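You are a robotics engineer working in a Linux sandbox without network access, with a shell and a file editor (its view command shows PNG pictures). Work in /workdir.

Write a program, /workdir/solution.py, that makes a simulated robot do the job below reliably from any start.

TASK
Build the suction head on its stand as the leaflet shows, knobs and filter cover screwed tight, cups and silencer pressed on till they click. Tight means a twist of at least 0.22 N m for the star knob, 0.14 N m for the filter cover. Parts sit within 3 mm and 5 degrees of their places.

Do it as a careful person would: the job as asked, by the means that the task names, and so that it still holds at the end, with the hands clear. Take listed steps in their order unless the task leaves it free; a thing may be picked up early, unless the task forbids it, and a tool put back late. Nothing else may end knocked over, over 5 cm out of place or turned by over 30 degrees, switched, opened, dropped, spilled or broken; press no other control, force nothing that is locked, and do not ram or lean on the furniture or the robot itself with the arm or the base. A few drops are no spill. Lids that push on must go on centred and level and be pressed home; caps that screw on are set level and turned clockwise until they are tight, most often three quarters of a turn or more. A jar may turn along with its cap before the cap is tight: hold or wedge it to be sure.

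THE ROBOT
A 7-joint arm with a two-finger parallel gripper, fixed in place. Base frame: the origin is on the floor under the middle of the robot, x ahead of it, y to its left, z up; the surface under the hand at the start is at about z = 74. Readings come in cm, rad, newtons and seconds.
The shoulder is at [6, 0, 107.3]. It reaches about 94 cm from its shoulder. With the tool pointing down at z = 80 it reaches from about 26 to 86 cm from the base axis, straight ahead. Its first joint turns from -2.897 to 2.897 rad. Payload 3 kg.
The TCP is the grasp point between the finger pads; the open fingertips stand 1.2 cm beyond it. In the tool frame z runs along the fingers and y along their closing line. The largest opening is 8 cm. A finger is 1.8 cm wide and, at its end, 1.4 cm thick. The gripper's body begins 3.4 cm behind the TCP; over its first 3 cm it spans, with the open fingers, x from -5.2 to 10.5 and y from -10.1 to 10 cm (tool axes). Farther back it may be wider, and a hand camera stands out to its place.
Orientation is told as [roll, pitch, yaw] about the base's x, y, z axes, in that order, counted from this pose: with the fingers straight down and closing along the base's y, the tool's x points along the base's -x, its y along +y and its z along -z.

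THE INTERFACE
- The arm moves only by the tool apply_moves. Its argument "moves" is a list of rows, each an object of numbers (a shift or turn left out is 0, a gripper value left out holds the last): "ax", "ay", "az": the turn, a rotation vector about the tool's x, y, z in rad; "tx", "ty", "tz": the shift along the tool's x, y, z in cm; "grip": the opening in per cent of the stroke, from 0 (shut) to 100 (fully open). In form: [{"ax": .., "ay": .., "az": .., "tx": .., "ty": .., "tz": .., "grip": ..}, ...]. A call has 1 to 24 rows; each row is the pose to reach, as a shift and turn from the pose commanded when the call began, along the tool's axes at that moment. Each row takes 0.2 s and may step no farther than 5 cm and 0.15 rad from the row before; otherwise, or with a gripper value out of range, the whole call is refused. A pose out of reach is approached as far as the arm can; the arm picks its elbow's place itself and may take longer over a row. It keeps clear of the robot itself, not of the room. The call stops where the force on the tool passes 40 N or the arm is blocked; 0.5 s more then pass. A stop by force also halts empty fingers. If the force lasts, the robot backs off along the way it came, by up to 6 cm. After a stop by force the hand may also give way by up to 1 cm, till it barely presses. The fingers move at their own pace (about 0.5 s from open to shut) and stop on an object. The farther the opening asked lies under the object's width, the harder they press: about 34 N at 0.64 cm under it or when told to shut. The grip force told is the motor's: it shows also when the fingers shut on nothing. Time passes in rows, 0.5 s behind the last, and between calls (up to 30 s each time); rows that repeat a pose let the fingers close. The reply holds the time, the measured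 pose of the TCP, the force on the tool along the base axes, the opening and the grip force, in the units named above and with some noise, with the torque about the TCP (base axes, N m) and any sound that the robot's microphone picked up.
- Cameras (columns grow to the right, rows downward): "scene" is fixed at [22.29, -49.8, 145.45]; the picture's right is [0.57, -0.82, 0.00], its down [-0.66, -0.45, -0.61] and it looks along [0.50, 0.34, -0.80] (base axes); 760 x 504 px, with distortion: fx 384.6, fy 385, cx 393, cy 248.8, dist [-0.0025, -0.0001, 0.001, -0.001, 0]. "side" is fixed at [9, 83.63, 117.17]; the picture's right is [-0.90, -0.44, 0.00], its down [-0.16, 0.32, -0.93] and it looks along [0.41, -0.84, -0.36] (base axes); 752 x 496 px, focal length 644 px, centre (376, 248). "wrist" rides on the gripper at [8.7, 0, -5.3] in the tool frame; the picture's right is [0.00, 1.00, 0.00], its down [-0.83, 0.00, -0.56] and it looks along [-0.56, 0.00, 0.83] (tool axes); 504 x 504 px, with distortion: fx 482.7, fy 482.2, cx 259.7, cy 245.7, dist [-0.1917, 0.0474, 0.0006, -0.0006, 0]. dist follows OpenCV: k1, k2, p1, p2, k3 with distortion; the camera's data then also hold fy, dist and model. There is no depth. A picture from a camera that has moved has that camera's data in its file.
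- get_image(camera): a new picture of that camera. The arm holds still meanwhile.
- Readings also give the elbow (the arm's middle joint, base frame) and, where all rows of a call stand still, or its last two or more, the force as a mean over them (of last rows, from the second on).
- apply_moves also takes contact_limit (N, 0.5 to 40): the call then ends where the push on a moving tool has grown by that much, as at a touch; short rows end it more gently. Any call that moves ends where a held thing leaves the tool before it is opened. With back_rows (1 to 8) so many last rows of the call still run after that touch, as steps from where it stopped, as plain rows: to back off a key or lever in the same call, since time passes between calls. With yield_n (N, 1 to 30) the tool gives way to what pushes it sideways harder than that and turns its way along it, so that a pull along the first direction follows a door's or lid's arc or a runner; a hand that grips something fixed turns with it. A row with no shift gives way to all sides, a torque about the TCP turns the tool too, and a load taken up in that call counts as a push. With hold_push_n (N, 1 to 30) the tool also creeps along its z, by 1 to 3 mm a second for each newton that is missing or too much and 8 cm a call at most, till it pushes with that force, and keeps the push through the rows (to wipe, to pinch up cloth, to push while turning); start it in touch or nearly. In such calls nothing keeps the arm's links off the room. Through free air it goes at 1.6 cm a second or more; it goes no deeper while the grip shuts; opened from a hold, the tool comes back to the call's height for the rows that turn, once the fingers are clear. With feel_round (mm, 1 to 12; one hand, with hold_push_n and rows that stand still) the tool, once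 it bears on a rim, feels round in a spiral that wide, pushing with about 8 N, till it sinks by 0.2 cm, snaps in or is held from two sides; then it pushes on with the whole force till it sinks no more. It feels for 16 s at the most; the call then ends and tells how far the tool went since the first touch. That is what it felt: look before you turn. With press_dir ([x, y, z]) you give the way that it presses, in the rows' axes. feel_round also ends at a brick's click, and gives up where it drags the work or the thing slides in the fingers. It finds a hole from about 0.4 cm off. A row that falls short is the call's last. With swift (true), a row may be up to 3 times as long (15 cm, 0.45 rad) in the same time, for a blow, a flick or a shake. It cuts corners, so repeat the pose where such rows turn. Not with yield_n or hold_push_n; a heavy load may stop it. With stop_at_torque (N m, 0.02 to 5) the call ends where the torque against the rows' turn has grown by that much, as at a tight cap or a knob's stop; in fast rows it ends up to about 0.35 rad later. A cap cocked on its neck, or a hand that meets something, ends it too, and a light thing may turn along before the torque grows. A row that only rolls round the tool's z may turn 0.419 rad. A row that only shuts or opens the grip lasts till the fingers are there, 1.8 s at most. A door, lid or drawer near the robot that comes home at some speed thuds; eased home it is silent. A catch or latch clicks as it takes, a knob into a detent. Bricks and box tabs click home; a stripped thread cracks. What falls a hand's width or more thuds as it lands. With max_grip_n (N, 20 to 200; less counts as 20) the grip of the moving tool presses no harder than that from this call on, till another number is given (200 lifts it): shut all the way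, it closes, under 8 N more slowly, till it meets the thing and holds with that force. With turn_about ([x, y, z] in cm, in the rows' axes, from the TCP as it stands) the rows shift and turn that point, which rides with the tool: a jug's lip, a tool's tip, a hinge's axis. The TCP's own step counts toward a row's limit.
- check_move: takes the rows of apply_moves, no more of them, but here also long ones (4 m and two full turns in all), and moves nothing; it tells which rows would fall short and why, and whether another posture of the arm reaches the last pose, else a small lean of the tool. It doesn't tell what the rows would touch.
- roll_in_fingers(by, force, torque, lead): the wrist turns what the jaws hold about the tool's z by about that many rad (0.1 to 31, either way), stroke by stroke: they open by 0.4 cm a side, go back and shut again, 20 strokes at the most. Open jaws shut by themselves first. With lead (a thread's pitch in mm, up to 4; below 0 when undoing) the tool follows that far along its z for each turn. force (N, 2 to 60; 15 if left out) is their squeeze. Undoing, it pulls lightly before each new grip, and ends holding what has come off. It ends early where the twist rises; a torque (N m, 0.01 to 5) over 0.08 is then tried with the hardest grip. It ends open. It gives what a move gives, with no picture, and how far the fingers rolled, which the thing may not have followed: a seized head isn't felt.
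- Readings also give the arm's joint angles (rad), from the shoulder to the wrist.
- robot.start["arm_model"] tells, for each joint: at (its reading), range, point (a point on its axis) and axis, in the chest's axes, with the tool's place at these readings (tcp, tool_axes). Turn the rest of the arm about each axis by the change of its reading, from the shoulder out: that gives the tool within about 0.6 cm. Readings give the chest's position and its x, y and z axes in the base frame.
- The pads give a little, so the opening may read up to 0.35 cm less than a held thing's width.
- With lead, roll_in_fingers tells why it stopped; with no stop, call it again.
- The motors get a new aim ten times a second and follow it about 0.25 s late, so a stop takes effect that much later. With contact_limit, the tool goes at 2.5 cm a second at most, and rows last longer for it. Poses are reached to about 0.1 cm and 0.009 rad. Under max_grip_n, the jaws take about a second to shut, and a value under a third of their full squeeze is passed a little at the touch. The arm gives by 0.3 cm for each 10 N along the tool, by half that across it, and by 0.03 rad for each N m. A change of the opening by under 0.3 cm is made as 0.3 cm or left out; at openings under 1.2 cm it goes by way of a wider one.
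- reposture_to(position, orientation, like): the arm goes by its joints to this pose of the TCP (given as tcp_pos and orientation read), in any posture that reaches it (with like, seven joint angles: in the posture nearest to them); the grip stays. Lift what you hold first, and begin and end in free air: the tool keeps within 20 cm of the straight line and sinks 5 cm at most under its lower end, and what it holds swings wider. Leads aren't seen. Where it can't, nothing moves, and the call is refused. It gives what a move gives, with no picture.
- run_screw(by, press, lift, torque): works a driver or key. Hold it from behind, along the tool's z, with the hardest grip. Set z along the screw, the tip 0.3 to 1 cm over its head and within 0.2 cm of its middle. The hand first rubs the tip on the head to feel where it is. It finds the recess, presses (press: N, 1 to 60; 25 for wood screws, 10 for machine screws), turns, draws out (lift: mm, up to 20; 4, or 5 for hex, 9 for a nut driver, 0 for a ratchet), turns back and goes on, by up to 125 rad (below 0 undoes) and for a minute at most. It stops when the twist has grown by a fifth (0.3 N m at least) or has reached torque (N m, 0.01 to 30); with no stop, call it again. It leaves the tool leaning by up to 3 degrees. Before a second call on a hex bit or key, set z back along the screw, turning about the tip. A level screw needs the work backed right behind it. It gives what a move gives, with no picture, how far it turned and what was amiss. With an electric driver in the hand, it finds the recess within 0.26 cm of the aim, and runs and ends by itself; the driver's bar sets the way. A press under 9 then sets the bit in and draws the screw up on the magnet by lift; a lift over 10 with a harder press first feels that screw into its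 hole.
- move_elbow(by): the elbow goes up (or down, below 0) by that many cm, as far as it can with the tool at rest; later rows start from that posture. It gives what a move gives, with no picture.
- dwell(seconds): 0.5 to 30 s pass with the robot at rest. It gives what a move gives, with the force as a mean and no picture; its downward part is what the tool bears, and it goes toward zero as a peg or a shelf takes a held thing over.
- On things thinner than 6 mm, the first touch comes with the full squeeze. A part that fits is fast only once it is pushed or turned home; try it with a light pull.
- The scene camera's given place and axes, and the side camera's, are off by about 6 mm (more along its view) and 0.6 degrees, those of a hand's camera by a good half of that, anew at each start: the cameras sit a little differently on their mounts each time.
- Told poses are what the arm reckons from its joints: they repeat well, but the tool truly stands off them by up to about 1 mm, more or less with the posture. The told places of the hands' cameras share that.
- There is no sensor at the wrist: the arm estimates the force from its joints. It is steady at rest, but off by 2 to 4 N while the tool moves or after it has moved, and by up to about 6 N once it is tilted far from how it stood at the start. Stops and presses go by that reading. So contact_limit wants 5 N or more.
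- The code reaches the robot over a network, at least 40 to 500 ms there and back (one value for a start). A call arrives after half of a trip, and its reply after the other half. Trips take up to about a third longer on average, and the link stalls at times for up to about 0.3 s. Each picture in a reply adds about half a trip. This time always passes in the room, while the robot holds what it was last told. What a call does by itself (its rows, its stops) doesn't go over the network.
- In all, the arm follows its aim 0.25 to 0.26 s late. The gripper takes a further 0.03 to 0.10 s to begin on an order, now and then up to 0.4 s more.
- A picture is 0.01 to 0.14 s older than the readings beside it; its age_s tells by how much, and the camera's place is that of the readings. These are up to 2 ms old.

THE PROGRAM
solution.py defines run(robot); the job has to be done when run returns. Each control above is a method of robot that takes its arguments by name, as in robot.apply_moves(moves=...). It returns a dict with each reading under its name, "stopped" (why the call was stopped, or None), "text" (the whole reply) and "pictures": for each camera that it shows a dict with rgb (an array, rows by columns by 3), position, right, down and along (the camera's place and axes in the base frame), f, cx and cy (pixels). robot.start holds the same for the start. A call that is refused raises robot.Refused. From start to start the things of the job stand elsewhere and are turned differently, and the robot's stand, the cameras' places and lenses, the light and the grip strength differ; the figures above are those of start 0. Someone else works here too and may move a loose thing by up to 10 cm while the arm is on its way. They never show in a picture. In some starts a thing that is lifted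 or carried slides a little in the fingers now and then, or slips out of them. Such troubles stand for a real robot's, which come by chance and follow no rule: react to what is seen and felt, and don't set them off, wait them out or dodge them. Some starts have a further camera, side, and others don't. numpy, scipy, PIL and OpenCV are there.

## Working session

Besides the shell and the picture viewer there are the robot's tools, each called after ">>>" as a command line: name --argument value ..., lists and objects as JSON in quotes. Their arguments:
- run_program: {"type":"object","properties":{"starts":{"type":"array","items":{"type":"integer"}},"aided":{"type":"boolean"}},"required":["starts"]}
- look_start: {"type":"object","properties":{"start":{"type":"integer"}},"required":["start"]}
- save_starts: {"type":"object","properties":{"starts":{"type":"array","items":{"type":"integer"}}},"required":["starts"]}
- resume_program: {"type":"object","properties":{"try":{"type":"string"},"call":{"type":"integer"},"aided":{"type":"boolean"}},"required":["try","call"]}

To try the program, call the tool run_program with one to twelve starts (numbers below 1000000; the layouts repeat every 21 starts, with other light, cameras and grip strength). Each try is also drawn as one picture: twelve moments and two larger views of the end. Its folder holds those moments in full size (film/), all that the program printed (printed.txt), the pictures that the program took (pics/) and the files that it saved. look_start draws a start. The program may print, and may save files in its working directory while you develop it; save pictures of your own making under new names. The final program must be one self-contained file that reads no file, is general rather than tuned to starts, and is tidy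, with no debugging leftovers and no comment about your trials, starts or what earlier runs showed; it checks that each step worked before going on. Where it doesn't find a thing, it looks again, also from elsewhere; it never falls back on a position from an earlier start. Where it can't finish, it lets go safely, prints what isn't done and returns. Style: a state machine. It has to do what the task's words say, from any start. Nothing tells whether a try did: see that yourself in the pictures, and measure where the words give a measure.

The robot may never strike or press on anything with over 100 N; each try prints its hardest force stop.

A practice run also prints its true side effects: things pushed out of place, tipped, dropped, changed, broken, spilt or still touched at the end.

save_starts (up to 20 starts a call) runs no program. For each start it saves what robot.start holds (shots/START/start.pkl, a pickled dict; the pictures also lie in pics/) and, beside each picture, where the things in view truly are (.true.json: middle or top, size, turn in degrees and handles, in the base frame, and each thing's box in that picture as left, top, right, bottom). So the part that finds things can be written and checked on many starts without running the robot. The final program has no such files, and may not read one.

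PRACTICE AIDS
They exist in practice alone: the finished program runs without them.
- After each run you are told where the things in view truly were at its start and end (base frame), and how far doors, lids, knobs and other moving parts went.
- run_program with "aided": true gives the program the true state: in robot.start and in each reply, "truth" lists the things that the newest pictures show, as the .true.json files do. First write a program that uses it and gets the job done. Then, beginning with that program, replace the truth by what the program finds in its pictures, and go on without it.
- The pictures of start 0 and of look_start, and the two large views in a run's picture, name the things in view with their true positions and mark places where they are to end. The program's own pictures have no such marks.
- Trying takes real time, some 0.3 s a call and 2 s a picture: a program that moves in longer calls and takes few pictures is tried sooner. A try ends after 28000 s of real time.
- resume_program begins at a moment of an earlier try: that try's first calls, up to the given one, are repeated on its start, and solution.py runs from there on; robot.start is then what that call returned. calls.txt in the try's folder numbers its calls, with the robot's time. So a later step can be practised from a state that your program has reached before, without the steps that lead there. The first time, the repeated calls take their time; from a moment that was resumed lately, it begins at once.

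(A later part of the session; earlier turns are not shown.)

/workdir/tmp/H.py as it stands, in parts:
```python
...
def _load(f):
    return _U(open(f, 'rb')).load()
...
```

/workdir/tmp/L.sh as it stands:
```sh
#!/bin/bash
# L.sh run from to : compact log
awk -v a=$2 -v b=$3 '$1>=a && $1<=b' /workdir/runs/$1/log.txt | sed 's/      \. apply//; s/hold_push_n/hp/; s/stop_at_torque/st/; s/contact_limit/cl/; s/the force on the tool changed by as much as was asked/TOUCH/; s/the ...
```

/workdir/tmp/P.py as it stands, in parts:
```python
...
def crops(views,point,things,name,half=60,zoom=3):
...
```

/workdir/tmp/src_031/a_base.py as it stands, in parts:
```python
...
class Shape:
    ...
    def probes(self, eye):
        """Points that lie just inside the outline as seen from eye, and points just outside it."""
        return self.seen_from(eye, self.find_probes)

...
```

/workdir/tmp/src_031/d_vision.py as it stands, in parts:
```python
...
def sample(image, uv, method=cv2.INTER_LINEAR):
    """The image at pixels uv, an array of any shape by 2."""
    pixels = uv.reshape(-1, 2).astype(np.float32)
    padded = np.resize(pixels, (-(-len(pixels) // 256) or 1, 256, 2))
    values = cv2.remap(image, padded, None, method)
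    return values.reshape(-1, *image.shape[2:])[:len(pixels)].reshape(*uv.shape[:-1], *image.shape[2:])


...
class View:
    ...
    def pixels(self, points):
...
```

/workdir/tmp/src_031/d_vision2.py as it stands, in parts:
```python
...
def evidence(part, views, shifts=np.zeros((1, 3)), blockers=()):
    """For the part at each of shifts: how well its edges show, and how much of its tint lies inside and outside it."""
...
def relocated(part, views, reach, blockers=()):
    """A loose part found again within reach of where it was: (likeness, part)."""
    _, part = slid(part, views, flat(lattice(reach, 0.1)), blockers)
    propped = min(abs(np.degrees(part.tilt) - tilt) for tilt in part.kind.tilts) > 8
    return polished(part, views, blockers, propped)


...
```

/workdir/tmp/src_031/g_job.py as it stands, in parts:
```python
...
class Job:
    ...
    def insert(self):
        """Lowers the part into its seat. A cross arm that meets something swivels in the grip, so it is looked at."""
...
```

View /workdir/runs/031_start102/film.png

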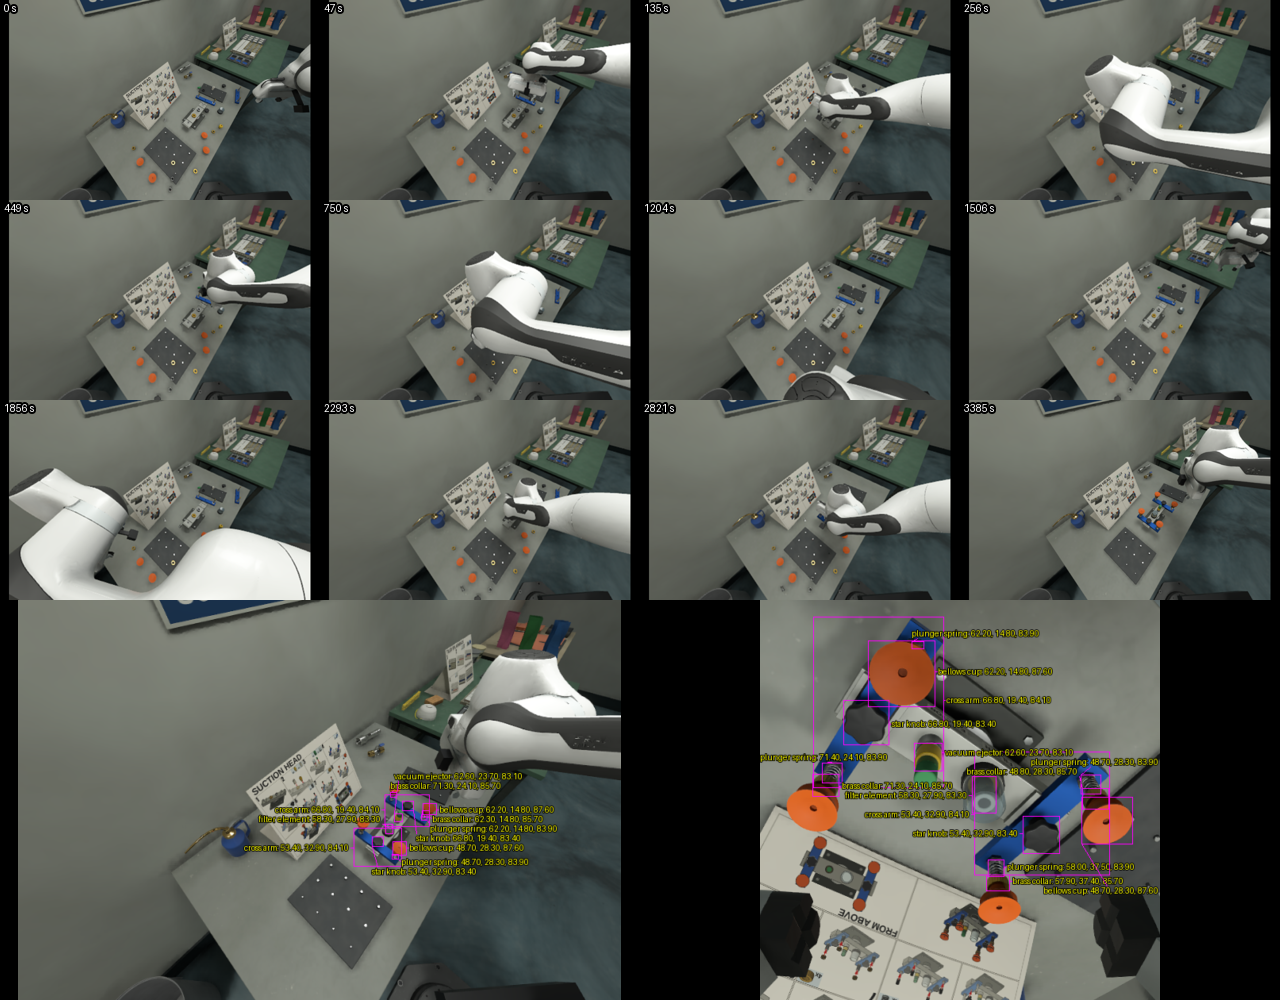

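```bash
cd /workdir; for s in 102 103 104; do echo "=== $s"; grep -E '>>|!!!|study|SURVEY' runs/031_start$s/log.txt | sed 's/  */ /g' | cut -c1-190 | grep -v 'to seat yaw/lean \[.* 0\. *\]'; done
```

```text
=== 102
 5 3.7 SURVEY 
 59 92.1 study 23 views 31s trays 2 doubts 3 20 of 20 silencer [90.11 14.71 75.4 ] t66; spring [56.71 34.56 74.74] t90
 71 146.2 study 29 views 24s trays 2 doubts 2 20 of 20 silencer [90.19 14.72 75.35] t64; spring [56.72 34.55 74.75] t90
 71 146.2 >> star knob [65.32 15.21 75.24] t0 to table 0 yaw/lean [-1.5 0.6] open 4.9 slant 0.00 skew 0.00 at [ -4.04 -11.51 1.23]
 88 209.2 >> spring [56.72 34.55 74.75] t90 to DRAG [-4.85 6.36 0. ] yaw/lean [1.05 0.75] open 0.0 slant 0.38 skew -0.92 at [3.55 8.24 0.73]
 98 236.8 SURVEY 
 144 294.5 study 23 views 24s trays 2 doubts 4 20 of 20 silencer [90.15 14.72 75.37] t67; spring [56.13 35.34 74.75] t90
 161 354.1 study 31 views 19s trays 2 doubts 2 20 of 20 silencer [90.2 14.75 75.34] t64; spring [56.19 35.31 74.75] t90
 161 354.1 >> spring [56.19 35.31 74.75] t90 to DRAG [-2.99 4. 0. ] yaw/lean [1.05 0.75] open 0.0 slant 0.38 skew -0.92 at [3.71 9.16 0.73]
 171 398.9 SURVEY 
 217 454.7 study 23 views 26s trays 2 doubts 4 20 of 20 silencer [90.09 14.74 75.39] t67; spring [55.73 35.82 74.74] t90
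 234 515.4 study 31 views 20s trays 2 doubts 2 20 of 20 silencer [90.16 14.75 75.34] t65; spring [55.73 35.82 74.75] t90
 234 515.4 >> spring [55.73 35.82 74.75] t90 to DRAG [-3.09 3.93 0. ] yaw/lean [1.05 0.75] open 0.0 slant 0.38 skew -0.93 at [3.75 9.84 0.73]
 244 562.4 SURVEY 
 290 620.8 study 23 views 27s trays 2 doubts 4 20 of 20 silencer [90.16 14.7 75.35] t67; spring [55.15 36.68 74.75] t90
 307 683.2 study 31 views 21s trays 2 doubts 2 20 of 20 silencer [90.17 14.69 75.37] t65; spring [55.13 36.67 74.74] t90
 307 683.2 >> spring [55.13 36.67 74.74] t90 to DRAG [-2.02 4.57 0. ] yaw/lean [1.44 0.85] open 0.0 slant 0.42 skew -0.87 at [ 3.93 10.87 0.73]
 317 730.1 SURVEY 
 363 786.9 study 23 views 26s trays 2 doubts 3 20 of 20 silencer [90.06 14.7 75.42] t66; spring [55.12 36.73 74.74] t90
 376 842.6 study 29 views 17s trays 2 doubts 2 20 of 20 silencer [90.16 14.72 75.35] t65; spring [55.12 36.72 74.74] t90
 376 842.6 >> spring [55.12 36.72 74.74] t90 to DRAG [-1.94 4.61 0. ] yaw/lean [1.31 0.75] open 0.0 slant 0.38 skew -0.92 at [ 3.96 10.91 0.73]
 386 885.4 SURVEY 
 432 942.2 study 23 views 25s trays 2 doubts 3 20 of 20 silencer [90.09 14.73 75.44] t67; spring [54.69 36.57 74.74] t90
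 445 995.6 study 29 views 19s trays 2 doubts 2 20 of 20 silencer [90.15 14.72 75.37] t64; spring [54.65 36.58 74.75] t90
 445 995.6 >> spring [54.65 36.58 74.75] t90 to DRAG [-2.04 4.57 0. ] yaw/lean [1.44 0.85] open 0.0 slant 0.42 skew -0.87 at [ 3.53 11.14 0.73]
 450 1029.5 !!! reach_in Setback('the fingers met something on the way to the spring') 
 451 1030.9 SURVEY 
 497 1088.2 study 23 views 26s trays 2 doubts 4 20 of 20 silencer [90.16 14.71 75.36] t67; spring [54.64 36.63 74.75] t90
 514 1148.9 study 31 views 23s trays 2 doubts 2 20 of 20 silencer [90.17 14.72 75.35] t64; spring [54.65 36.66 74.75] t90
 514 1148.9 >> spring [54.65 36.66 74.75] t90 to DRAG [-2.07 4.55 0. ] yaw/lean [1.31 0.85] open 0.0 slant 0.42 skew -0.93 at [ 3.58 11.2 0.73]
 519 1187.5 !!! reach_in Setback('the fingers met something on the way to the spring') 
 520 1188.9 SURVEY 
 566 1243.9 study 23 views 26s trays 2 doubts 3 20 of 20 silencer [90.1 14.74 75.37] t67; spring [54.65 36.58 74.75] t90
 579 1297.6 study 29 views 18s trays 2 doubts 2 20 of 20 silencer [90.15 14.74 75.34] t64; spring [54.66 36.57 74.75] t90
 579 1297.6 >> spring [54.66 36.57 74.75] t90 to DRAG [-1.96 4.6 0. ] yaw/lean [1.31 0.75] open 0.0 slant 0.00 skew -0.92 at [ 3.53 11.13 0.73]
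 589 1341.1 SURVEY 
 635 1397.0 study 23 views 27s trays 2 doubts 3 20 of 20 silencer [90.11 14.72 75.38] t66
 648 1452.2 study 29 views 22s trays 2 doubts 2 20 of 20 silencer [90.18 14.74 75.36] t63; spring [54.46 36.95 74.75] t90
 648 1452.2 >> spring [54.46 36.95 74.75] t90 to DRAG [-2.04 4.56 0. ] yaw/lean [1.31 0.85] open 0.0 slant 0.42 skew -0.93 at [ 3.65 11.54 0.73]
 658 1501.2 SURVEY 
 704 1559.7 study 23 views 22s trays 2 doubts 3 20 of 20 silencer [90.1 14.71 75.38] t66
 717 1609.8 study 29 views 19s trays 2 doubts 2 20 of 20 silencer [90.2 14.76 75.34] t64; spring [54.31 36.9 74.74] t90
 717 1609.8 >> spring [54.31 36.9 74.74] t90 to DRAG [-2.11 4.53 0. ] yaw/lean [1.31 0.75] open 0.0 slant 0.38 skew -0.93 at [ 3.51 11.61 0.73]
 727 1654.5 SURVEY 
 773 1711.4 study 23 views 30s trays 2 doubts 3 20 of 20 silencer [90.06 14.73 75.43] t66; spring [54.27 37.02 74.74] t90
 786 1769.2 study 29 views 19s trays 2 doubts 2 20 of 20 silencer [90.18 14.75 75.3 ] t63; spring [54.29 37.02 74.75] t90
 786 1769.2 >> spring [54.29 37.02 74.75] t90 to DRAG [-2.08 4.55 0. ] yaw/lean [1.44 0.92] open 0.0 slant 0.46 skew -0.87 at [ 3.58 11.71 0.73]
 796 1814.3 SURVEY 
 842 1871.5 study 23 views 27s trays 2 doubts 3 20 of 20 silencer [90.17 14.73 75.31] t67
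 855 1926.4 study 29 views 26s trays 2 doubts 2 20 of 20 silencer [90.18 14.74 75.36] t64; spring [54.24 37.26 74.75] t90
 855 1926.4 >> spring [54.24 37.26 74.75] t90 to DRAG [-4.96 0.64 0. ] yaw/lean [1.31 0.75] open 0.0 slant 0.38 skew -0.93 at [ 3.71 11.92 0.73]
 865 1976.4 SURVEY 
 911 2031.6 study 23 views 28s trays 2 doubts 3 20 of 20 silencer [90.11 14.74 75.38] t67; spring [52.94 37.78 74.74] t90
 924 2086.3 study 29 views 23s trays 2 doubts 2 20 of 20 silencer [90.18 14.74 75.33] t64; spring [52.94 37.78 74.75] t90
 924 2086.3 >> spring [52.94 37.78 74.75] t90 to table 90 yaw/lean [2.48 0.6 ] open 2.3 slant 0.00 skew 0.00 at [ 3.16 13.2 0.73]
 959 2181.2 >> filter element [87.67 2.96 76.52] t0 to seat yaw/lean [ 0.17 -0.15] open 3.4 slant 0.00 skew 0.00 at [ 3.1 -35.98 2.5 ]
1041 2334.1 >> silencer [90.18 14.74 75.33] t64 to table 90 yaw/lean [ 0.62 -0.4 ] open 3.8 slant -0.25 skew -0.53 at [ 13.2 -29.43 1.31]
1056 2377.3 >> silencer [63.39 5.99 74.91] t90 to table 0 yaw/lean [ 1.57 -0.48] open 3.2 slant 0.00 skew -0.00 at [-11.92 -16.66 0.9 ]
1224 2688.6 >> star knob [90.97 -8.5 75.24] t0 to table 0 yaw/lean [ 0.02 -0.48] open 4.9 slant 0.00 skew -0.00 at [ -2.68 -46.42 1.23]
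1389 3010.5 >> spring [21.61 61.22 74.75] t90 to table 0 yaw/lean [ 0.52 -0.48] open 2.9 slant 0.00 skew -0.00 at [-2.41 51.93 0.73]
1500 3208.9 >> cup [46.28 22.61 75.36] t0 to seat yaw/lean [ 0.32 -0.3 ] open 5.4 slant 0.00 skew -0.00 at [-12.27 7.18 1.35]
=== 103
 5 5.4 SURVEY 
 58 109.4 study 23 views 24s trays 2 doubts 2 20 of 20 silencer [44.8 14.69 75.34] t180
 67 158.5 study 27 views 18s trays 2 doubts 1 20 of 20 silencer [44.84 14.65 75.35] t180
 67 158.5 >> cup [39.68 59.56 75.51] t0 to table 0 yaw/lean [1.92 0.15] open 5.4 slant 0.00 skew -0.00 at [ 9.07 13.03 1.34]
 82 222.0 >> collar [31.22 52.34 74.67] t0 to table 0 yaw/lean [2.15 0.6 ] open 3.5 slant 0.00 skew -0.00 at [-2.01 13.91 0.5 ]
 84 234.8 !!! approach Setback('the collar is not where it was') 
 84 234.8 SURVEY 
 130 309.7 study 23 views 21s trays 2 doubts 3 20 of 20 silencer [44.87 14.6 75.35] t180
 143 363.0 study 29 views 22s trays 2 doubts 3 20 of 20 silencer [44.85 14.65 75.35] t180
 143 363.0 >> collar [31.2 52.35 74.68] t0 to table 0 yaw/lean [2.17 0.6 ] open 3.5 slant 0.00 skew -0.00 at [-2.01 13.93 0.51]
 159 430.3 !!! park Setback('the collar did not stay as it was set down') 
 159 430.3 SURVEY 
 205 504.3 study 23 views 22s trays 2 doubts 3 20 of 20 silencer [44.83 14.65 75.35] t180
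 218 558.9 study 29 views 14s trays 2 doubts 3 20 of 20 silencer [44.83 14.66 75.35] t180
 218 558.9 >> spring [27.21 47.26 75.47] t0 to table 0 yaw/lean [-0.26 -0.15] open 2.9 slant 0.00 skew -0.00 at [-8.44 13.16 1.3 ]
 233 617.2 >> spring [48.32 42.55 76.47] t0 to table 0 yaw/lean [-2.35 -0.43] open 2.9 slant 0.70 skew 0.00 at [ 3.14 -5.11 2.3 ]
 362 921.8 >> silencer [44.83 14.66 75.35] t180 to table 90 yaw/lean [2.53 0.92] open 3.2 slant 0.00 skew 0.00 at [-19.06 -22.34 1.18]
 377 958.3 >> silencer [62.18 33.58 75.07] t90 to table 0 yaw/lean [-2.62 -0.42] open 3.2 slant 0.00 skew -0.00 at [ 6.59 -21.26 0.9 ]
 675 1665.2 >> spring [11.27 81.47 75.47] t0 to seat yaw/lean [ 1.59 -0.15] open 2.9 slant 0.00 skew -0.00 at [ 4.51 48.61 1.3 ]
 695 1710.9 >> spring [32. 81.49 75.47] t0 to table 0 yaw/lean [ 1.61 -0.42] open 2.9 slant 0.00 skew -0.00 at [19.18 33.96 1.3 ]
 769 1874.2 >> collar [27.92 78.01 74.68] t0 to seat yaw/lean [ 1.26 -0.15] open 3.5 slant 0.00 skew -0.00 at [13.83 34.38 0.51]
 788 1914.6 >> collar [37.5 79.91 74.67] t0 to table 0 yaw/lean [-2.49 0.6 ] open 3.5 slant 0.00 skew -0.00 at [21.94 28.94 0.51]
=== 104
 5 4.1 SURVEY 
 58 99.4 study 23 views 26s trays 2 doubts 8 20 of 20 cup [39.84 36.8 75.48] t60; silencer [ 31.64 -29.57 75.19] t180; collar [35.59 25.94 75.08] t90; ejector [ 54.65 -14.26 75.11] t90; spri
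 91 192.4 study 39 views 24s trays 2 doubts 7 20 of 20 cup [39.78 36.81 75.49] t60; silencer [ 31.66 -29.56 75.2 ] t180; collar [35.54 25.87 75.08] t90; ejector [ 54.67 -14.27 75.11] t90; sp
 91 192.4 >> cup [45.85 6.9 75.36] t0 to table 0 yaw/lean [ 0.06 -0.3 ] open 5.4 slant 0.00 skew -0.00 at [-5.13 10.89 1.34]
 106 255.8 >> cross arm [ 54.53 -19.2 77.11] t0 to table 0 yaw/lean [-0.14 0. ] open 2.4 slant 0.00 skew 0.00 at [ 3.54 -15.21 3.1 ]
 121 300.9 >> ejector [ 54.67 -14.27 75.11] t90 to table 0 yaw/lean [-1.56 0.92] open 3.6 slant 0.00 skew 0.00 at [ 3.68 -10.28 1.1 ]
 138 348.9 >> spring [40.57 -6.88 75.31] t0 to table 0 yaw/lean [-0.07 0.15] open 2.9 slant 0.00 skew -0.00 at [-10.41 -2.9 1.3 ]
 154 415.6 >> spring [47.98 -7.89 76.31] t0 to table 0 yaw/lean [-2.92 0.91] open 2.9 slant -0.45 skew 0.01 at [-3. -3.9 2.3]
 156 452.9 !!! approach Setback('the arm fell short (None)') 
 158 462.3 SURVEY 
 204 527.0 study 23 views 22s trays 2 doubts 6 20 of 20 cup [39.81 36.8 75.48] t60; silencer [ 31.67 -29.52 75.19] t180; collar [35.59 25.91 75.08] t90; spring [63.53 13.22 74.74] t90
 229 602.1 study 35 views 20s trays 2 doubts 7 20 of 20 cup [39.79 36.82 75.5 ] t60; silencer [ 31.67 -29.54 75.19] t180; collar [35.55 25.83 75.09] t90; spring [63.53 13.15 74.74] t90
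 229 602.1 >> spring [47.99 -7.87 76.32] t0 to table 0 yaw/lean [-2.92 0.9 ] open 2.9 slant -0.43 skew 0.02 at [-2.99 -3.88 2.3 ]
 371 908.2 >> silencer [ 31.67 -29.54 75.19] t180 to table 90 yaw/lean [-1.12 0.92] open 3.2 slant 0.00 skew 0.00 at [-19.31 -25.55 1.18]
 382 933.9 !!! park Setback('the silencer has slipped out') 
 383 934.9 SURVEY 
 429 999.0 study 23 views 22s trays 2 doubts 7 17 of 17 cup [39.84 36.77 75.48] t60; collar [35.6 25.89 75.08] t90; silencer [ 35.81 -45.75 74.91] t90; spring [63.51 13.15 74.74] t90
 458 1081.6 study 37 views 19s trays 2 doubts 6 17 of 17 cup [39.79 36.81 75.49] t60; collar [35.55 25.91 75.08] t90; silencer [ 35.79 -45.79 74.91] t90; spring [63.51 13.15 74.74] t90
 458 1081.6 >> silencer [ 35.79 -45.79 74.91] t90 to table 90 yaw/lean [0.72 0.68] open 3.2 slant 0.52 skew 0.27 at [-15.2 -41.81 0.9 ]
 474 1146.4 >> silencer [ 40.45 -24.59 74.91] t90 to table 0 yaw/lean [-0.56 0.85] open 3.2 slant 0.00 skew -0.00 at [-10.54 -20.6 0.9 ]
 807 1844.8 >> collar [65.58 12.61 74.51] t0 to table 0 yaw/lean [-0.09 0. ] open 3.5 slant 0.00 skew -0.00 at [14.6 16.59 0.5 ]
 822 1877.5 >> spring [63.51 13.15 74.74] t90 to table 90 yaw/lean [1.59 0. ] open 2.9 slant 0.00 skew 0.00 at [12.54 17.13 0.73]
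 838 1915.2 >> spring [ 45. -24.76 74.74] t90 to table 0 yaw/lean [-1.06 0.85] open 2.9 slant 0.00 skew 0.00 at [ -5.99 -20.77 0.73]
 930 2094.2 >> collar [35.55 25.91 75.08] t90 to table 0 yaw/lean [3.03 0.85] open 3.5 slant 0.00 skew -0.00 at [-15.42 29.89 1.07]
 967 2178.4 >> cup [39.79 36.81 75.49] t60 to seat yaw/lean [1.44 0.92] open 5.4 slant 0.00 skew -0.00 at [-11.18 40.8 1.48]
1042 2325.3 >> cup [53.85 9.71 75.36] t0 to table 0 yaw/lean [1.13 0.75] open 5.4 slant 0.00 skew -0.00 at [ 2.87 13.7 1.35]
```

```bash
cd /workdir; bash tmp/L.sh 031_start102 88 98 q; bash tmp/L.sh 031_start102 161 171;  bash tmp/L.sh 031_start102 307 317; bash tmp/L.sh 031_start102 445 451; grep -l DRAG runs/*/log.txt | while read f; do echo $f; grep DRAG $f | sed 's/  */ /g' | cut -c1-170 | head -4; done
```

```text
 88 relocated 0.81 star knob [16.73 53.73 75.24] t0 moved [-0.04 0.07 0. ] 
 88 CHOOSE cpu 67 mem 304
 88 >> spring [56.72 34.55 74.75] t90 to DRAG [-4.85 6.36 0. ] yaw/lean [1.05 0.75] open 0.0 slant 0.38 skew -0.92 at [3.55 8.24 0.73]
 88 APPROACH 
 89 13 [58.09 36.87 84.01] F [-1. 0. 0.] Mz -0.04 w 0.00 g 25 q [ 0.6 1.1 0.1 0.9 -0.3 1.8 -0.3] 
 90 relocated 0.57 spring [56.72 34.65 74.75] t90 moved [ 0. 0.1 -0. ] 
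 90 REACH_IN 
 91 1 [58.12 37.19 84.04] F [ 0. -0. 1.] Mz -0.12 w 0.00 g 25 q [ 0.7 1.1 0.1 0.9 -0.3 1.9 -0.3] 
 92 9 {'cl': 7.0} [57.41 35.9 80.33] F [-0. 0. 2.] Mz -0.11 w 0.00 g 25 q [ 0.6 1.1 0.1 1. -0.3 1.8 -0.3] 
 93 14 {'cl': 7.0} [57.12 35.27 78.52] F [-1. -1. 2.] Mz -0.09 w 0.00 g 25 q [ 0.6 1.1 0.1 1. -0.3 1.7 -0.3] 
 94 11 {'cl': 7.0} [56.79 34.74 77.12] F [-0. -0. 2.] Mz -0.10 w 0.00 g 25 q [ 0.6 1.1 0.1 1.1 -0.3 1.7 -0.3] 
 94 DRAG 
 95 8 {'hp': 5.0} [56.8 34.78 76.91] F [-0. -3. 5.] Mz -0.08 w 0.00 g 25 q [ 0.6 1.1 0.1 1.1 -0.3 1.7 -0.3] 
 96 23 {'hp': 5.0} [51.98 41.14 75.52] F [ 1. -2. 4.] Mz -0.03 w 0.00 g 25 q [ 0.7 1.2 0.1 1. -0.3 1.7 -0.2] 
 97 1 [51.91 41.16 75.86] F [-0. 1. 0.] Mz -0.02 w 0.00 g 25 q [ 0.7 1.2 0.1 1. -0.3 1.7 -0.2] 
 98 5 [53.33 43.55 82.87] F [-1. -1. 0.] Mz -0.15 w 0.00 g 25 q [ 0.8 1.2 0.1 0.7 -0.3 2. -0.2] 
 98 SURVEY 
 161 study 31 views 19s trays 2 doubts 2 20 of 20 silencer [90.2 14.75 75.34] t64; spring [56.19 35.31 74.75] t90
 161 CHOOSE cpu 117 mem 324
 161 >> spring [56.19 35.31 74.75] t90 to DRAG [-2.99 4. 0. ] yaw/lean [1.05 0.75] open 0.0 slant 0.38 skew -0.92 at [3.71 9.16 0.73]
 161 APPROACH 
 162 11 [57.59 37.77 83.86] F [-1. -0. 0.] Mz -0.01 w 0.00 g 25 
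 163 relocated 0.52 spring [56.18 35.31 74.75] t90 moved [-0. -0. -0.] 
 163 REACH_IN 
 164 1 [57.56 37.88 84.04] F [-2. -0. -0.] Mz 0.05 w 0.00 g 25 
 165 8 {'cl': 7.0} [56.92 36.58 80.35] F [-1. -0. 2.] Mz -0.10 w 0.00 g 25 
 166 14 {'cl': 7.0} [56.49 35.94 78.53] F [-1. -0. 0.] Mz -0.08 w 0.00 g 24 
 167 11 {'cl': 7.0} [56.35 35.43 77.08] F [0. 0. 2.] Mz -0.18 w 0.00 g 24 
 167 DRAG 
 168 8 {'hp': 5.0} [56.34 35.45 76.9 ] F [ 0. -2. 6.] Mz -0.11 w 0.00 g 25 
 169 15 {'hp': 5.0} [53.26 39.53 76.37] F [-1. -1. 2.] Mz -0.12 w 0.00 g 25 
 170 1 [53.33 39.49 76.89] F [-0. -0. 1.] Mz -0.18 w 0.00 g 25 
 171 5 [54.66 41.92 83.91] F [ 0. -1. 1.] Mz -0.21 w 0.00 g 25 
 171 SURVEY 
 307 study 31 views 21s trays 2 doubts 2 20 of 20 silencer [90.17 14.69 75.37] t65; spring [55.13 36.67 74.74] t90
 307 CHOOSE cpu 226 mem 329
 307 >> spring [55.13 36.67 74.74] t90 to DRAG [-2.02 4.57 0. ] yaw/lean [1.44 0.85] open 0.0 slant 0.42 skew -0.87 at [ 3.93 10.87 0.73]
 307 APPROACH 
 308 10 [55.54 39.94 83.98] F [-0. 0. 1.] Mz -0.05 w 0.00 g 25 
 309 relocated 0.59 spring [55.21 36.64 74.74] t90 moved [ 0.08 -0.03 -0. ] 
 309 REACH_IN 
 310 1 [55.68 40.07 83.89] F [-1. 1. -0.] Mz -0.01 w 0.00 g 25 
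 311 8 {'cl': 7.0} [55.52 38.45 80.27] F [-2. 0. 2.] Mz 0.09 w 0.00 g 25 
 312 14 {'cl': 7.0} [55.37 37.49 78.48] F [-1. 0. 2.] Mz -0.05 w 0.00 g 25 
 313 11 {'cl': 7.0} [55.23 36.94 77.08] F [-0. 1. 2.] Mz -0.04 w 0.00 g 25 
 313 DRAG 
 314 8 {'hp': 5.0} [55.28 36.99 76.86] F [-1. -0. 4.] Mz -0.07 w 0.00 g 25 
 315 15 {'hp': 5.0} [53.2 41.59 76.03] F [-2. -1. 2.] Mz 0.04 w 0.00 g 25 
 316 1 [53.19 41.56 76.51] F [-1. -2. 1.] Mz -0.04 w 0.00 g 25 
 317 5 [53.6 44.68 83.43] F [-1. -2. 2.] Mz -0.15 w 0.00 g 25 
 317 SURVEY 
 445 study 29 views 19s trays 2 doubts 2 20 of 20 silencer [90.15 14.72 75.37] t64; spring [54.65 36.58 74.75] t90
 445 CHOOSE cpu 329 mem 329
 445 >> spring [54.65 36.58 74.75] t90 to DRAG [-2.04 4.57 0. ] yaw/lean [1.44 0.85] open 0.0 slant 0.42 skew -0.87 at [ 3.53 11.14 0.73]
 445 APPROACH 
 446 8 [55.09 39.99 83.92] F [-1. -0. 2.] Mz 0.02 w 0.00 g 25 
 447 relocated 0.57 spring [54.65 36.57 74.75] t90 moved [-0.01 -0. -0. ] 
 447 REACH_IN 
 448 1 [55.1 39.97 83.87] F [-1. 0. 0.] Mz 0.01 w 0.00 g 25 
 449 9 {'cl': 7.0} [54.89 38.27 80.16] F [ 0. -0. 1.] Mz -0.03 w 0.00 g 25 
 450 14 {'cl': 7.0} [54.83 37.79 78.85] F [0. 0. 2.] Mz -0.05 w 0.00 g 24 row 13: TOUCH
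 450 !!! reach_in Setback('the fingers met something on the way to the spring') 
 450 RECOVER 
 451 4 [54.99 39.84 83.93] F [-1. -1. 0.] Mz -0.09 w 0.00 g 25 
 451 SURVEY 
runs/020_start11/log.txt
 91 223.5 >> collar [43.98 29.27 74.51] t0 to DRAG [-5.59 5.72 0. ] yaw/lean [-2.36 0.45] open 0.0 slant 0.00 skew 0.00 at [-4.19 8.57 0.5 ]
 98 247.7 DRAG 
runs/021_start18/log.txt
 104 268.2 >> spring [56.74 34.5 74.75] t90 to DRAG [-4.87 6.35 0. ] yaw/lean [1.05 0.75] open 0.0 slant 0.38 skew -0.92 at [3.57 8.3 0.73]
 110 290.4 DRAG 
runs/024_start14/log.txt
1277 2465.7 >> collar [64.61 9.62 75.07] t90 to DRAG [-4.36 -2.45 0. ] yaw/lean [ 0.39 -0.15] open 0.0 slant -0.07 skew -0.37 at [ 18.75 -11.36 1.07]
1283 2487.8 DRAG 
runs/025_start14/log.txt
 166 0.0 >> collar [45.34 30.15 74.5 ] t0 to DRAG [-4.95 6.29 0. ] yaw/lean [3.14 1.04] open 0.0 slant 0.00 skew 0.00 at [-0.5 9.18 0.5 ]
 172 369.0 DRAG 
runs/026_start32/log.txt
 82 223.7 >> collar [43.95 29.39 74.54] t0 to DRAG [-5.31 5.98 0. ] yaw/lean [-2.49 0.45] open 0.0 slant 0.23 skew 0.00 at [-4.18 8.57 0.5 ]
 88 246.6 DRAG 
runs/027_start60/log.txt
 84 230.7 >> spring [56.65 34.56 74.74] t90 to DRAG [-4.82 6.38 0. ] yaw/lean [1.05 0.75] open 0.0 slant 0.38 skew -0.92 at [3.52 8.35 0.73]
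 90 250.4 DRAG 
 149 375.1 >> spring [55.83 35.75 74.74] t90 to DRAG [-3.16 3.88 0. ] yaw/lean [1.05 0.75] open 0.0 slant 0.38 skew -0.93 at [3.78 9.77 0.73]
 155 411.4 DRAG 
runs/031_start102/log.txt
 88 209.2 >> spring [56.72 34.55 74.75] t90 to DRAG [-4.85 6.36 0. ] yaw/lean [1.05 0.75] open 0.0 slant 0.38 skew -0.92 at [3.55 8.24 0.73]
 94 227.1 DRAG 
 161 354.1 >> spring [56.19 35.31 74.75] t90 to DRAG [-2.99 4. 0. ] yaw/lean [1.05 0.75] open 0.0 slant 0.38 skew -0.92 at [3.71 9.16 0.73]
 167 390.7 DRAG 
```

```bash
cd /workdir; bash tmp/L.sh 031_start103 50 58; grep -E 'relocated' runs/031_start103/log.txt | sed 's/  */ /g' | cut -c1-110 | grep collar;  bash tmp/L.sh 031_start104 154 158 q; for s in 102 103 104 106 107 108 109 110; do grep calibrate runs/031_start$s/log.txt | tail -2 | sed 's/  */ /g'; done
```

```text
 50 12 [51.22 52.77 93.59] F [3. 2. 1.] Mz -0.09 w 8.00 g 0 
 51 TOUCH_STAND 
 51 calibrate 10 [42.48 43.94 74.09] mount [-0.02 -0.04 -0.26] [-2.32 2.29 1.78]
 52 14 [38.52 47.9 87.34] F [0. 2. 2.] Mz -0.15 w 0.00 g 25 
 53 24 {'cl': 6.0} [38.52 47.96 85.92] F [0. 2. 2.] Mz 0.00 w 0.00 g 24 
 54 19 {'cl': 6.0} [38.54 47.94 84.74] F [2. 3. 2.] Mz 0.00 w 0.00 g 25 
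 55 24 {'cl': 6.0} [38.5 47.92 83.41] F [3. 1. 2.] Mz -0.03 w 0.00 g 25 
 56 2 {'cl': 6.0} [38.5 47.94 83.3 ] F [3. 0. 2.] Mz -0.01 w 0.00 g 25 
 57 24 {'cl': 6.0} [38.48 47.89 82.37] F [2. 0. 3.] Mz -0.01 w 0.00 g 25 row 20: TOUCH
 58 4 [38.53 47.88 87.33] F [2. 0. 0.] Mz -0.20 w 0.00 g 25 
 58 calibrate 10 [42.49 43.93 74.17] mount [-0.03 0. -0.33] [-2.08 2.57 1.78]
 58 STUDY 
 58 study 23 views 24s trays 2 doubts 2 20 of 20 silencer [44.8 14.69 75.34] t180
 84 234.8 relocated 0.31 collar [31.18 52.42 74.67] t0 moved [-0.04 0.08 -0. ] 
 145 396.7 relocated 0.69 collar [31.17 52.39 74.68] t0 moved [-0.03 0.04 -0. ] 
 159 430.3 relocated 0.25 collar [54.4 28.05 74.67] t0 moved [-0. -0. -0.] 
 732 1795.2 relocated 0.87 collar [54.45 28.15 74.67] t0 moved [ 0.02 -0.01 -0. ] 
 752 1839.4 relocated 0.85 collar [31.45 63.24 75.67] t0 moved [ 0.02 0.05 -0. ] 
 771 1879.6 relocated 0.86 collar [27.99 78.08 74.68] t0 moved [ 0.06 0.07 -0. ] 
 791 1923.4 relocated 0.83 collar [37.35 79.87 74.67] t0 moved [-0.15 -0.04 -0. ] 
 805 1958.2 relocated 0.82 collar [55.04 26.39 74.67] t0 moved [ 0.07 -0.06 -0. ] 
 807 1963.4 relocated 0.86 collar [55. 26.51 74.67] t0 moved [-0.04 0.12 -0. ] 
 154 relocated 0.73 spring [ 62.99 -20.8 75.31] t0 moved [ 0.01 0.02 -0. ] 
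 154 CHOOSE cpu 148 mem 341
 154 >> spring [47.98 -7.89 76.31] t0 to table 0 yaw/lean [-2.92 0.91] open 2.9 slant -0.45 skew 0.01 at [-3. -3.9 2.3]
 154 APPROACH 
 155 24 [ 44.72 -11.02 89.31] F [-0. 1. 1.] Mz 0.00 w 2.88 g 0 q [-2.1 1.2 1.5 3. 0.7 -0.6 1.2] 
 156 4 [ 43.38 -11.82 88.3 ] F [-2. 0. 2.] Mz 0.21 w 2.88 g 0 q [-2. 1. 1.3 3. 0.1 -0.6 1.7] 
 156 !!! approach Setback('the arm fell short (None)') 
 156 RECOVER 
 157 5 [ 43.52 -11.89 104.72] F [-1. 0. 1.] Mz 0.02 w 2.88 g 0 q [-2.9 0.8 2.5 3. 0.6 0. 1.9] 
 158 . repos 0 {'position': [48.232303835700726, -13.177437789670993, 117.0], 'orientation': [0.0, 0.0, -0.2666991806750069], 'like': [-0.30203048698488627, -0.37234947823505415, 5.5090301737284e-05, 2.206705512976596, 8
 158 SURVEY 
 51 59.2 calibrate 10 [60.04 26.21 73.92] mount [ 0.34 0.31 -0.13] [-0.38 0.28 1.75]
 59 92.1 calibrate 10 [60.04 26.21 74.02] mount [ 0.34 0.32 -0.21] [-0.66 0.16 1.71]
 51 79.8 calibrate 10 [42.48 43.94 74.09] mount [-0.02 -0.04 -0.26] [-2.32 2.29 1.78]
 58 109.4 calibrate 10 [42.49 43.93 74.17] mount [-0.03 0. -0.33] [-2.08 2.57 1.78]
 51 71.5 calibrate 9 [50.99 -3.97 73.79] mount [ 0.11 0.23 -0.43] [-1.48 -4.34 2.41]
 58 99.4 calibrate 9 [50.98 -3.98 74.01] mount [ 0.11 0.32 -0.64] [-0.6 -4.72 2.32]
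 51 62.1 calibrate 10 [46. 40.21 73.92] mount [ 0.23 -0.2 0.52] [ 4.29 6.2 -1.45]
 58 89.7 calibrate 10 [46. 40.21 73.99] mount [ 0.24 -0.21 0.45] [ 3.42 6.05 -1.3 ]
 51 63.5 calibrate 11 [45.93 40.29 73.94] mount [-0.22 0.22 -0.38] [ 0.73 6.87 -2.42]
 58 90.7 calibrate 11 [45.93 40.29 74.01] mount [-0.22 0.23 -0.45] [ 0.55 7.01 -2.36]
 51 69.4 calibrate 10 [42.48 43.87 73.94] mount [-0.21 0.46 -0.39] [ 0.52 -0.24 6.97]
 58 97.7 calibrate 10 [42.49 43.86 74.08] mount [-0.22 0.51 -0.52] [ 0.8 -0.05 6.74]
 51 65.1 calibrate 9 [45.94 40.32 73.97] mount [-0.01 -0.15 0.71] [-4.05 7.16 6.72]
 58 92.0 calibrate 9 [45.94 40.32 74.05] mount [-0.01 -0.12 0.64] [-3.77 7.09 6.63]
 51 85.6 calibrate 9 [38.92 47.41 74.05] mount [-0.08 0.32 0.68] [0.62 2.91 0.59]
 58 116.7 calibrate 9 [38.92 47.41 74.08] mount [-0.09 0.34 0.65] [0.8 3.02 0.59]
```

```bash
cd /workdir; awk '$1>=315 && $1<=385' runs/031_start107/log.txt | grep -v '      \. ' | sed 's/  */ /g' | cut -c1-200;  bash tmp/L.sh 031_start109 655 671; grep -E 'study|>>' runs/031_start109/log.txt | awk '$1>660 && $1<800' | sed 's/  */ /g' | cut -c1-200
```

```text
 315 612.2 in_hand 0.53 cross arm foot [ 3.35 -5.85 4. ] change [ 0.04 0.02 -0.01] [0. 0. 0.] 
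 316 613.4 target [52.56 33.58 81.01] vs stand [-0.05 -9.43 7. ]
 316 613.4 INSERT 
 321 620.9 in_hand 0.55 cross arm foot [ 3.37 -5.87 3.99] change [ 0.02 -0.02 -0.01] [-0. 0. -0.] 
 322 622.5 ALIGN 
 323 622.5 in_hand 0.53 cross arm foot [ 3.43 -5.86 3.98] change [ 0.07 0.02 -0.01] [0. 0. 0.] 
 324 623.9 target [52.69 33.51 81.01] vs stand [-0.01 -9.57 7. ]
 324 623.9 INSERT 
 329 631.4 in_hand 0.57 cross arm foot [ 3.61 -5.86 3.88] change [ 0.18 -0.01 -0.1 ] [0. 0.03 0. ] 
 330 632.9 ALIGN 
 331 632.9 in_hand 0.56 cross arm foot [ 3.61 -5.84 3.9 ] change [0. 0.03 0.02] [ 0. -0.01 0. ] 
 332 634.1 target [52.59 33.72 81.01] vs stand [ 0.07 -9.35 7. ]
 332 634.1 INSERT 
 337 641.5 in_hand 0.55 cross arm foot [ 3.65 -5.84 3.91] change [0.03 0. 0. ] [ 0. -0. 0.] 
 338 643.0 ALIGN 
 339 643.0 in_hand 0.55 cross arm foot [ 3.63 -5.81 3.92] change [-0.02 0.03 0.02] [ 0. -0. 0.] 
 340 644.1 target [52.49 33.42 81.01] vs stand [-0.21 -9.5 7. ]
 340 644.1 INSERT 
 345 651.7 in_hand 0.53 cross arm foot [ 3.64 -5.83 3.92] change [ 0.02 -0.02 -0. ] [ 0. -0. -0.] 
 346 653.2 ALIGN 
 347 653.2 in_hand 0.55 cross arm foot [ 3.6 -5.82 3.99] change [-0.05 0.01 0.07] [-0. -0.02 -0. ] 
 348 654.4 target [52.87 33.63 81.01] vs stand [ 0.21 -9.62 7. ]
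 348 654.4 INSERT 
 353 663.7 in_hand 0.52 cross arm foot [ 3.67 -5.84 3.96] change [ 0.07 -0.02 -0.03] [0. 0.01 0. ] 
 354 665.4 ALIGN 
 355 665.4 in_hand 0.54 cross arm foot [ 3.68 -5.82 3.97] change [0.01 0.02 0. ] [-0. -0. -0.] 
 356 666.6 target [52.32 33.73 81.01] vs stand [-0.11 -9.16 7. ]
 356 666.6 INSERT 
 361 674.2 in_hand 0.52 cross arm foot [ 3.69 -5.81 3.95] change [ 0.02 0.01 -0.01] [0. 0. 0.] 
 362 675.8 ALIGN 
 363 675.8 in_hand 0.54 cross arm foot [ 3.69 -5.8 3.96] change [0. 0.01 0.01] [ 0. -0. 0.] 
 364 676.9 target [52.72 33.24 81.01] vs stand [-0.18 -9.79 7. ]
 364 676.9 INSERT 
 369 684.6 in_hand 0.54 cross arm foot [ 3.72 -5.78 3.96] change [0.02 0.01 0. ] [ 0. -0. 0.] 
 370 686.1 ALIGN 
 371 686.1 in_hand 0.53 cross arm foot [ 3.7 -5.79 3.97] change [-0.01 -0.01 0.01] [ 0. -0. 0.] 
 371 686.1 !!! align Setback('the cross arm does not go on as it is held') 
 371 686.1 RECOVER 
 379 703.2 SURVEY 
 655 seen_at spring 1.57 0.69
 655 CHOOSE cpu 119 mem 331
 655 >> spring [37.82 52.39 75.35] t0 to table 0 yaw/lean [2.23 0.75] open 2.9 slant 0.00 skew -0.00 at [ 2.81 14.28 1.3 ]
 655 APPROACH 
 656 15 [34.66 56.37 81.59] F [ 1. -1. 0.] Mz -0.04 w 2.86 g 0 
 657 relocated 0.76 spring [37.92 52.29 75.35] t0 moved [ 0.1 -0.11 0. ] 
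 657 REACH_IN 
 658 1 [34.8 56.33 81.57] F [0. 1. 1.] Mz -0.14 w 2.86 g 0 
 659 8 {'cl': 7.0} [36.54 54.26 78.7 ] F [-1. 1. 2.] Mz 0.01 w 2.86 g 0 
 660 14 {'cl': 7.0} [37.28 53.08 77.23] F [-1. 0. 2.] Mz 0.03 w 2.86 g 0 
 661 11 {'cl': 7.0} [37.93 52.25 76.2 ] F [-0. 1. 1.] Mz 0.00 w 2.86 g 0 
 661 GRASP 
 662 1 [37.94 52.21 76.12] F [1. 1. 0.] Mz -0.04 w 1.43 g 40 
 663 1 [37.94 52.24 76.31] F [1. 0. 1.] Mz -0.08 w 1.45 g 40 
 664 5 [34.82 56.35 81.63] F [ 1. 1. -1.] Mz -0.23 w 1.45 g 40 
 664 PARK 
 665 24 [56.39 21.98 82.91] F [-3. 1. -1.] Mz -0.09 w 1.39 g 40 
 666 1 [58.23 22.57 79.22] F [-1. -0. 0.] Mz -0.06 w 1.39 g 40 
 667 13 {'cl': 5.0} [57.99 22.56 77.9 ] F [-3. 2. 1.] Mz 0.06 w 1.39 g 40 row 10: TOUCH
 668 1 [58. 22.56 77.9 ] F [-3. 2. 1.] Mz 0.04 w 2.30 g 0 
 669 5 [63.14 22.5 83.34] F [-3. -1. -1.] Mz -0.21 w 2.30 g 0 
 670 relocated 0.32 spring [60.46 23.06 75.35] t0 moved [ 2.4 0.5 -0. ] 
 670 !!! park Setback('the spring did not stay as it was set down') 
 670 RECOVER 
 670 SURVEY 
 671 11 [ 67.74 -3.97 106.93] F [-2. -1. 0.] Mz -0.15 w 7.97 g 0 
 716 1421.6 study 23 views 8s trays 2 doubts 1 9 of 9 spring [60.95 23.15 74.78] t90
 721 1441.1 study 25 views 6s trays 2 doubts 1 9 of 9 spring [60.87 23.13 74.78] t90
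 721 1441.1 >> spring [60.87 23.13 74.78] t90 to table 90 yaw/lean [0.02 0.15] open 2.9 slant 0.00 skew 0.00 at [ -1.62 -22.71 0.73]
 736 1478.1 >> spring [57.81 22.4 74.78] t90 to table 0 yaw/lean [-3.14 -0.42] open 2.9 slant 0.00 skew -0.00 at [ -4.3 -21.06 0.73]
 753 1515.1 >> spring [54.62 18.47 75.35] t0 to seat yaw/lean [1.28 0. ] open 2.9 slant 0.00 skew -0.00 at [ -9.33 -21.58 1.3 ]
 773 1553.8 >> collar [59.36 48.49 74.55] t0 to seat yaw/lean [0.74 0. ] open 3.5 slant 0.00 skew -0.00 at [15.27 -3.72 0.5 ]
 792 1586.3 >> collar [17.42 54.71 75.55] t0 to seat yaw/lean [1.56 0. ] open 3.5 slant 0.00 skew 0.00 at [-9.95 30.35 1.5 ]
```

```bash
cd /workdir; cat > tmp/z5.py <<'E'
import sys,time; sys.path.insert(0,'/workdir/tmp')
from P import *
ims=[]
for f in ('031_start103/rel_0084','031_start103/rel_0159','031_start109/rel_0670'):
    (part,views,*a),_=H._load('runs/%s.pk'%f); v=views[0]
    sc,p=relocated(part,views,*a); print(sc,evidence(p,views,blockers=a[1] if len(a)>1 else ())[:,0],v.photo.white)
    crops([v],p.middle,[p],'tmp/b.png',half=70,zoom=3); ims.append(np.array(Image.open('tmp/b.png')))
    print(sample(v.photo.rgb,v.pixels(p.probes(v.pose.p)[0]))[::6].tolist())
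Image.fromarray(np.hstack(ims)).save('tmp/a.png')
E
python3 tmp/z5.py
```

```text
0.3103020364210362 [0.93 0.15 0.  ] [151. 144. 129.]
[[240, 229, 186], [240, 228, 188], [238, 227, 155], [240, 229, 186], [240, 228, 188], [239, 227, 190], [238, 227, 165]]
0.2540833554673169 [0.93 0.11 0.  ] [151. 144. 129.]
[[237, 225, 153], [238, 227, 207], [238, 226, 206], [237, 225, 153], [238, 227, 207], [238, 227, 180], [238, 226, 211]]
0.3200750539336866 [0.26 0.54 0.05] [137. 155. 159.]
[[126, 142, 149], [139, 155, 161], [152, 168, 176], [94, 108, 112], [62, 73, 75], [116, 130, 136], [113, 128, 131], [123, 138, 146], [89, 101, 102], [87, 99, 101]]
```

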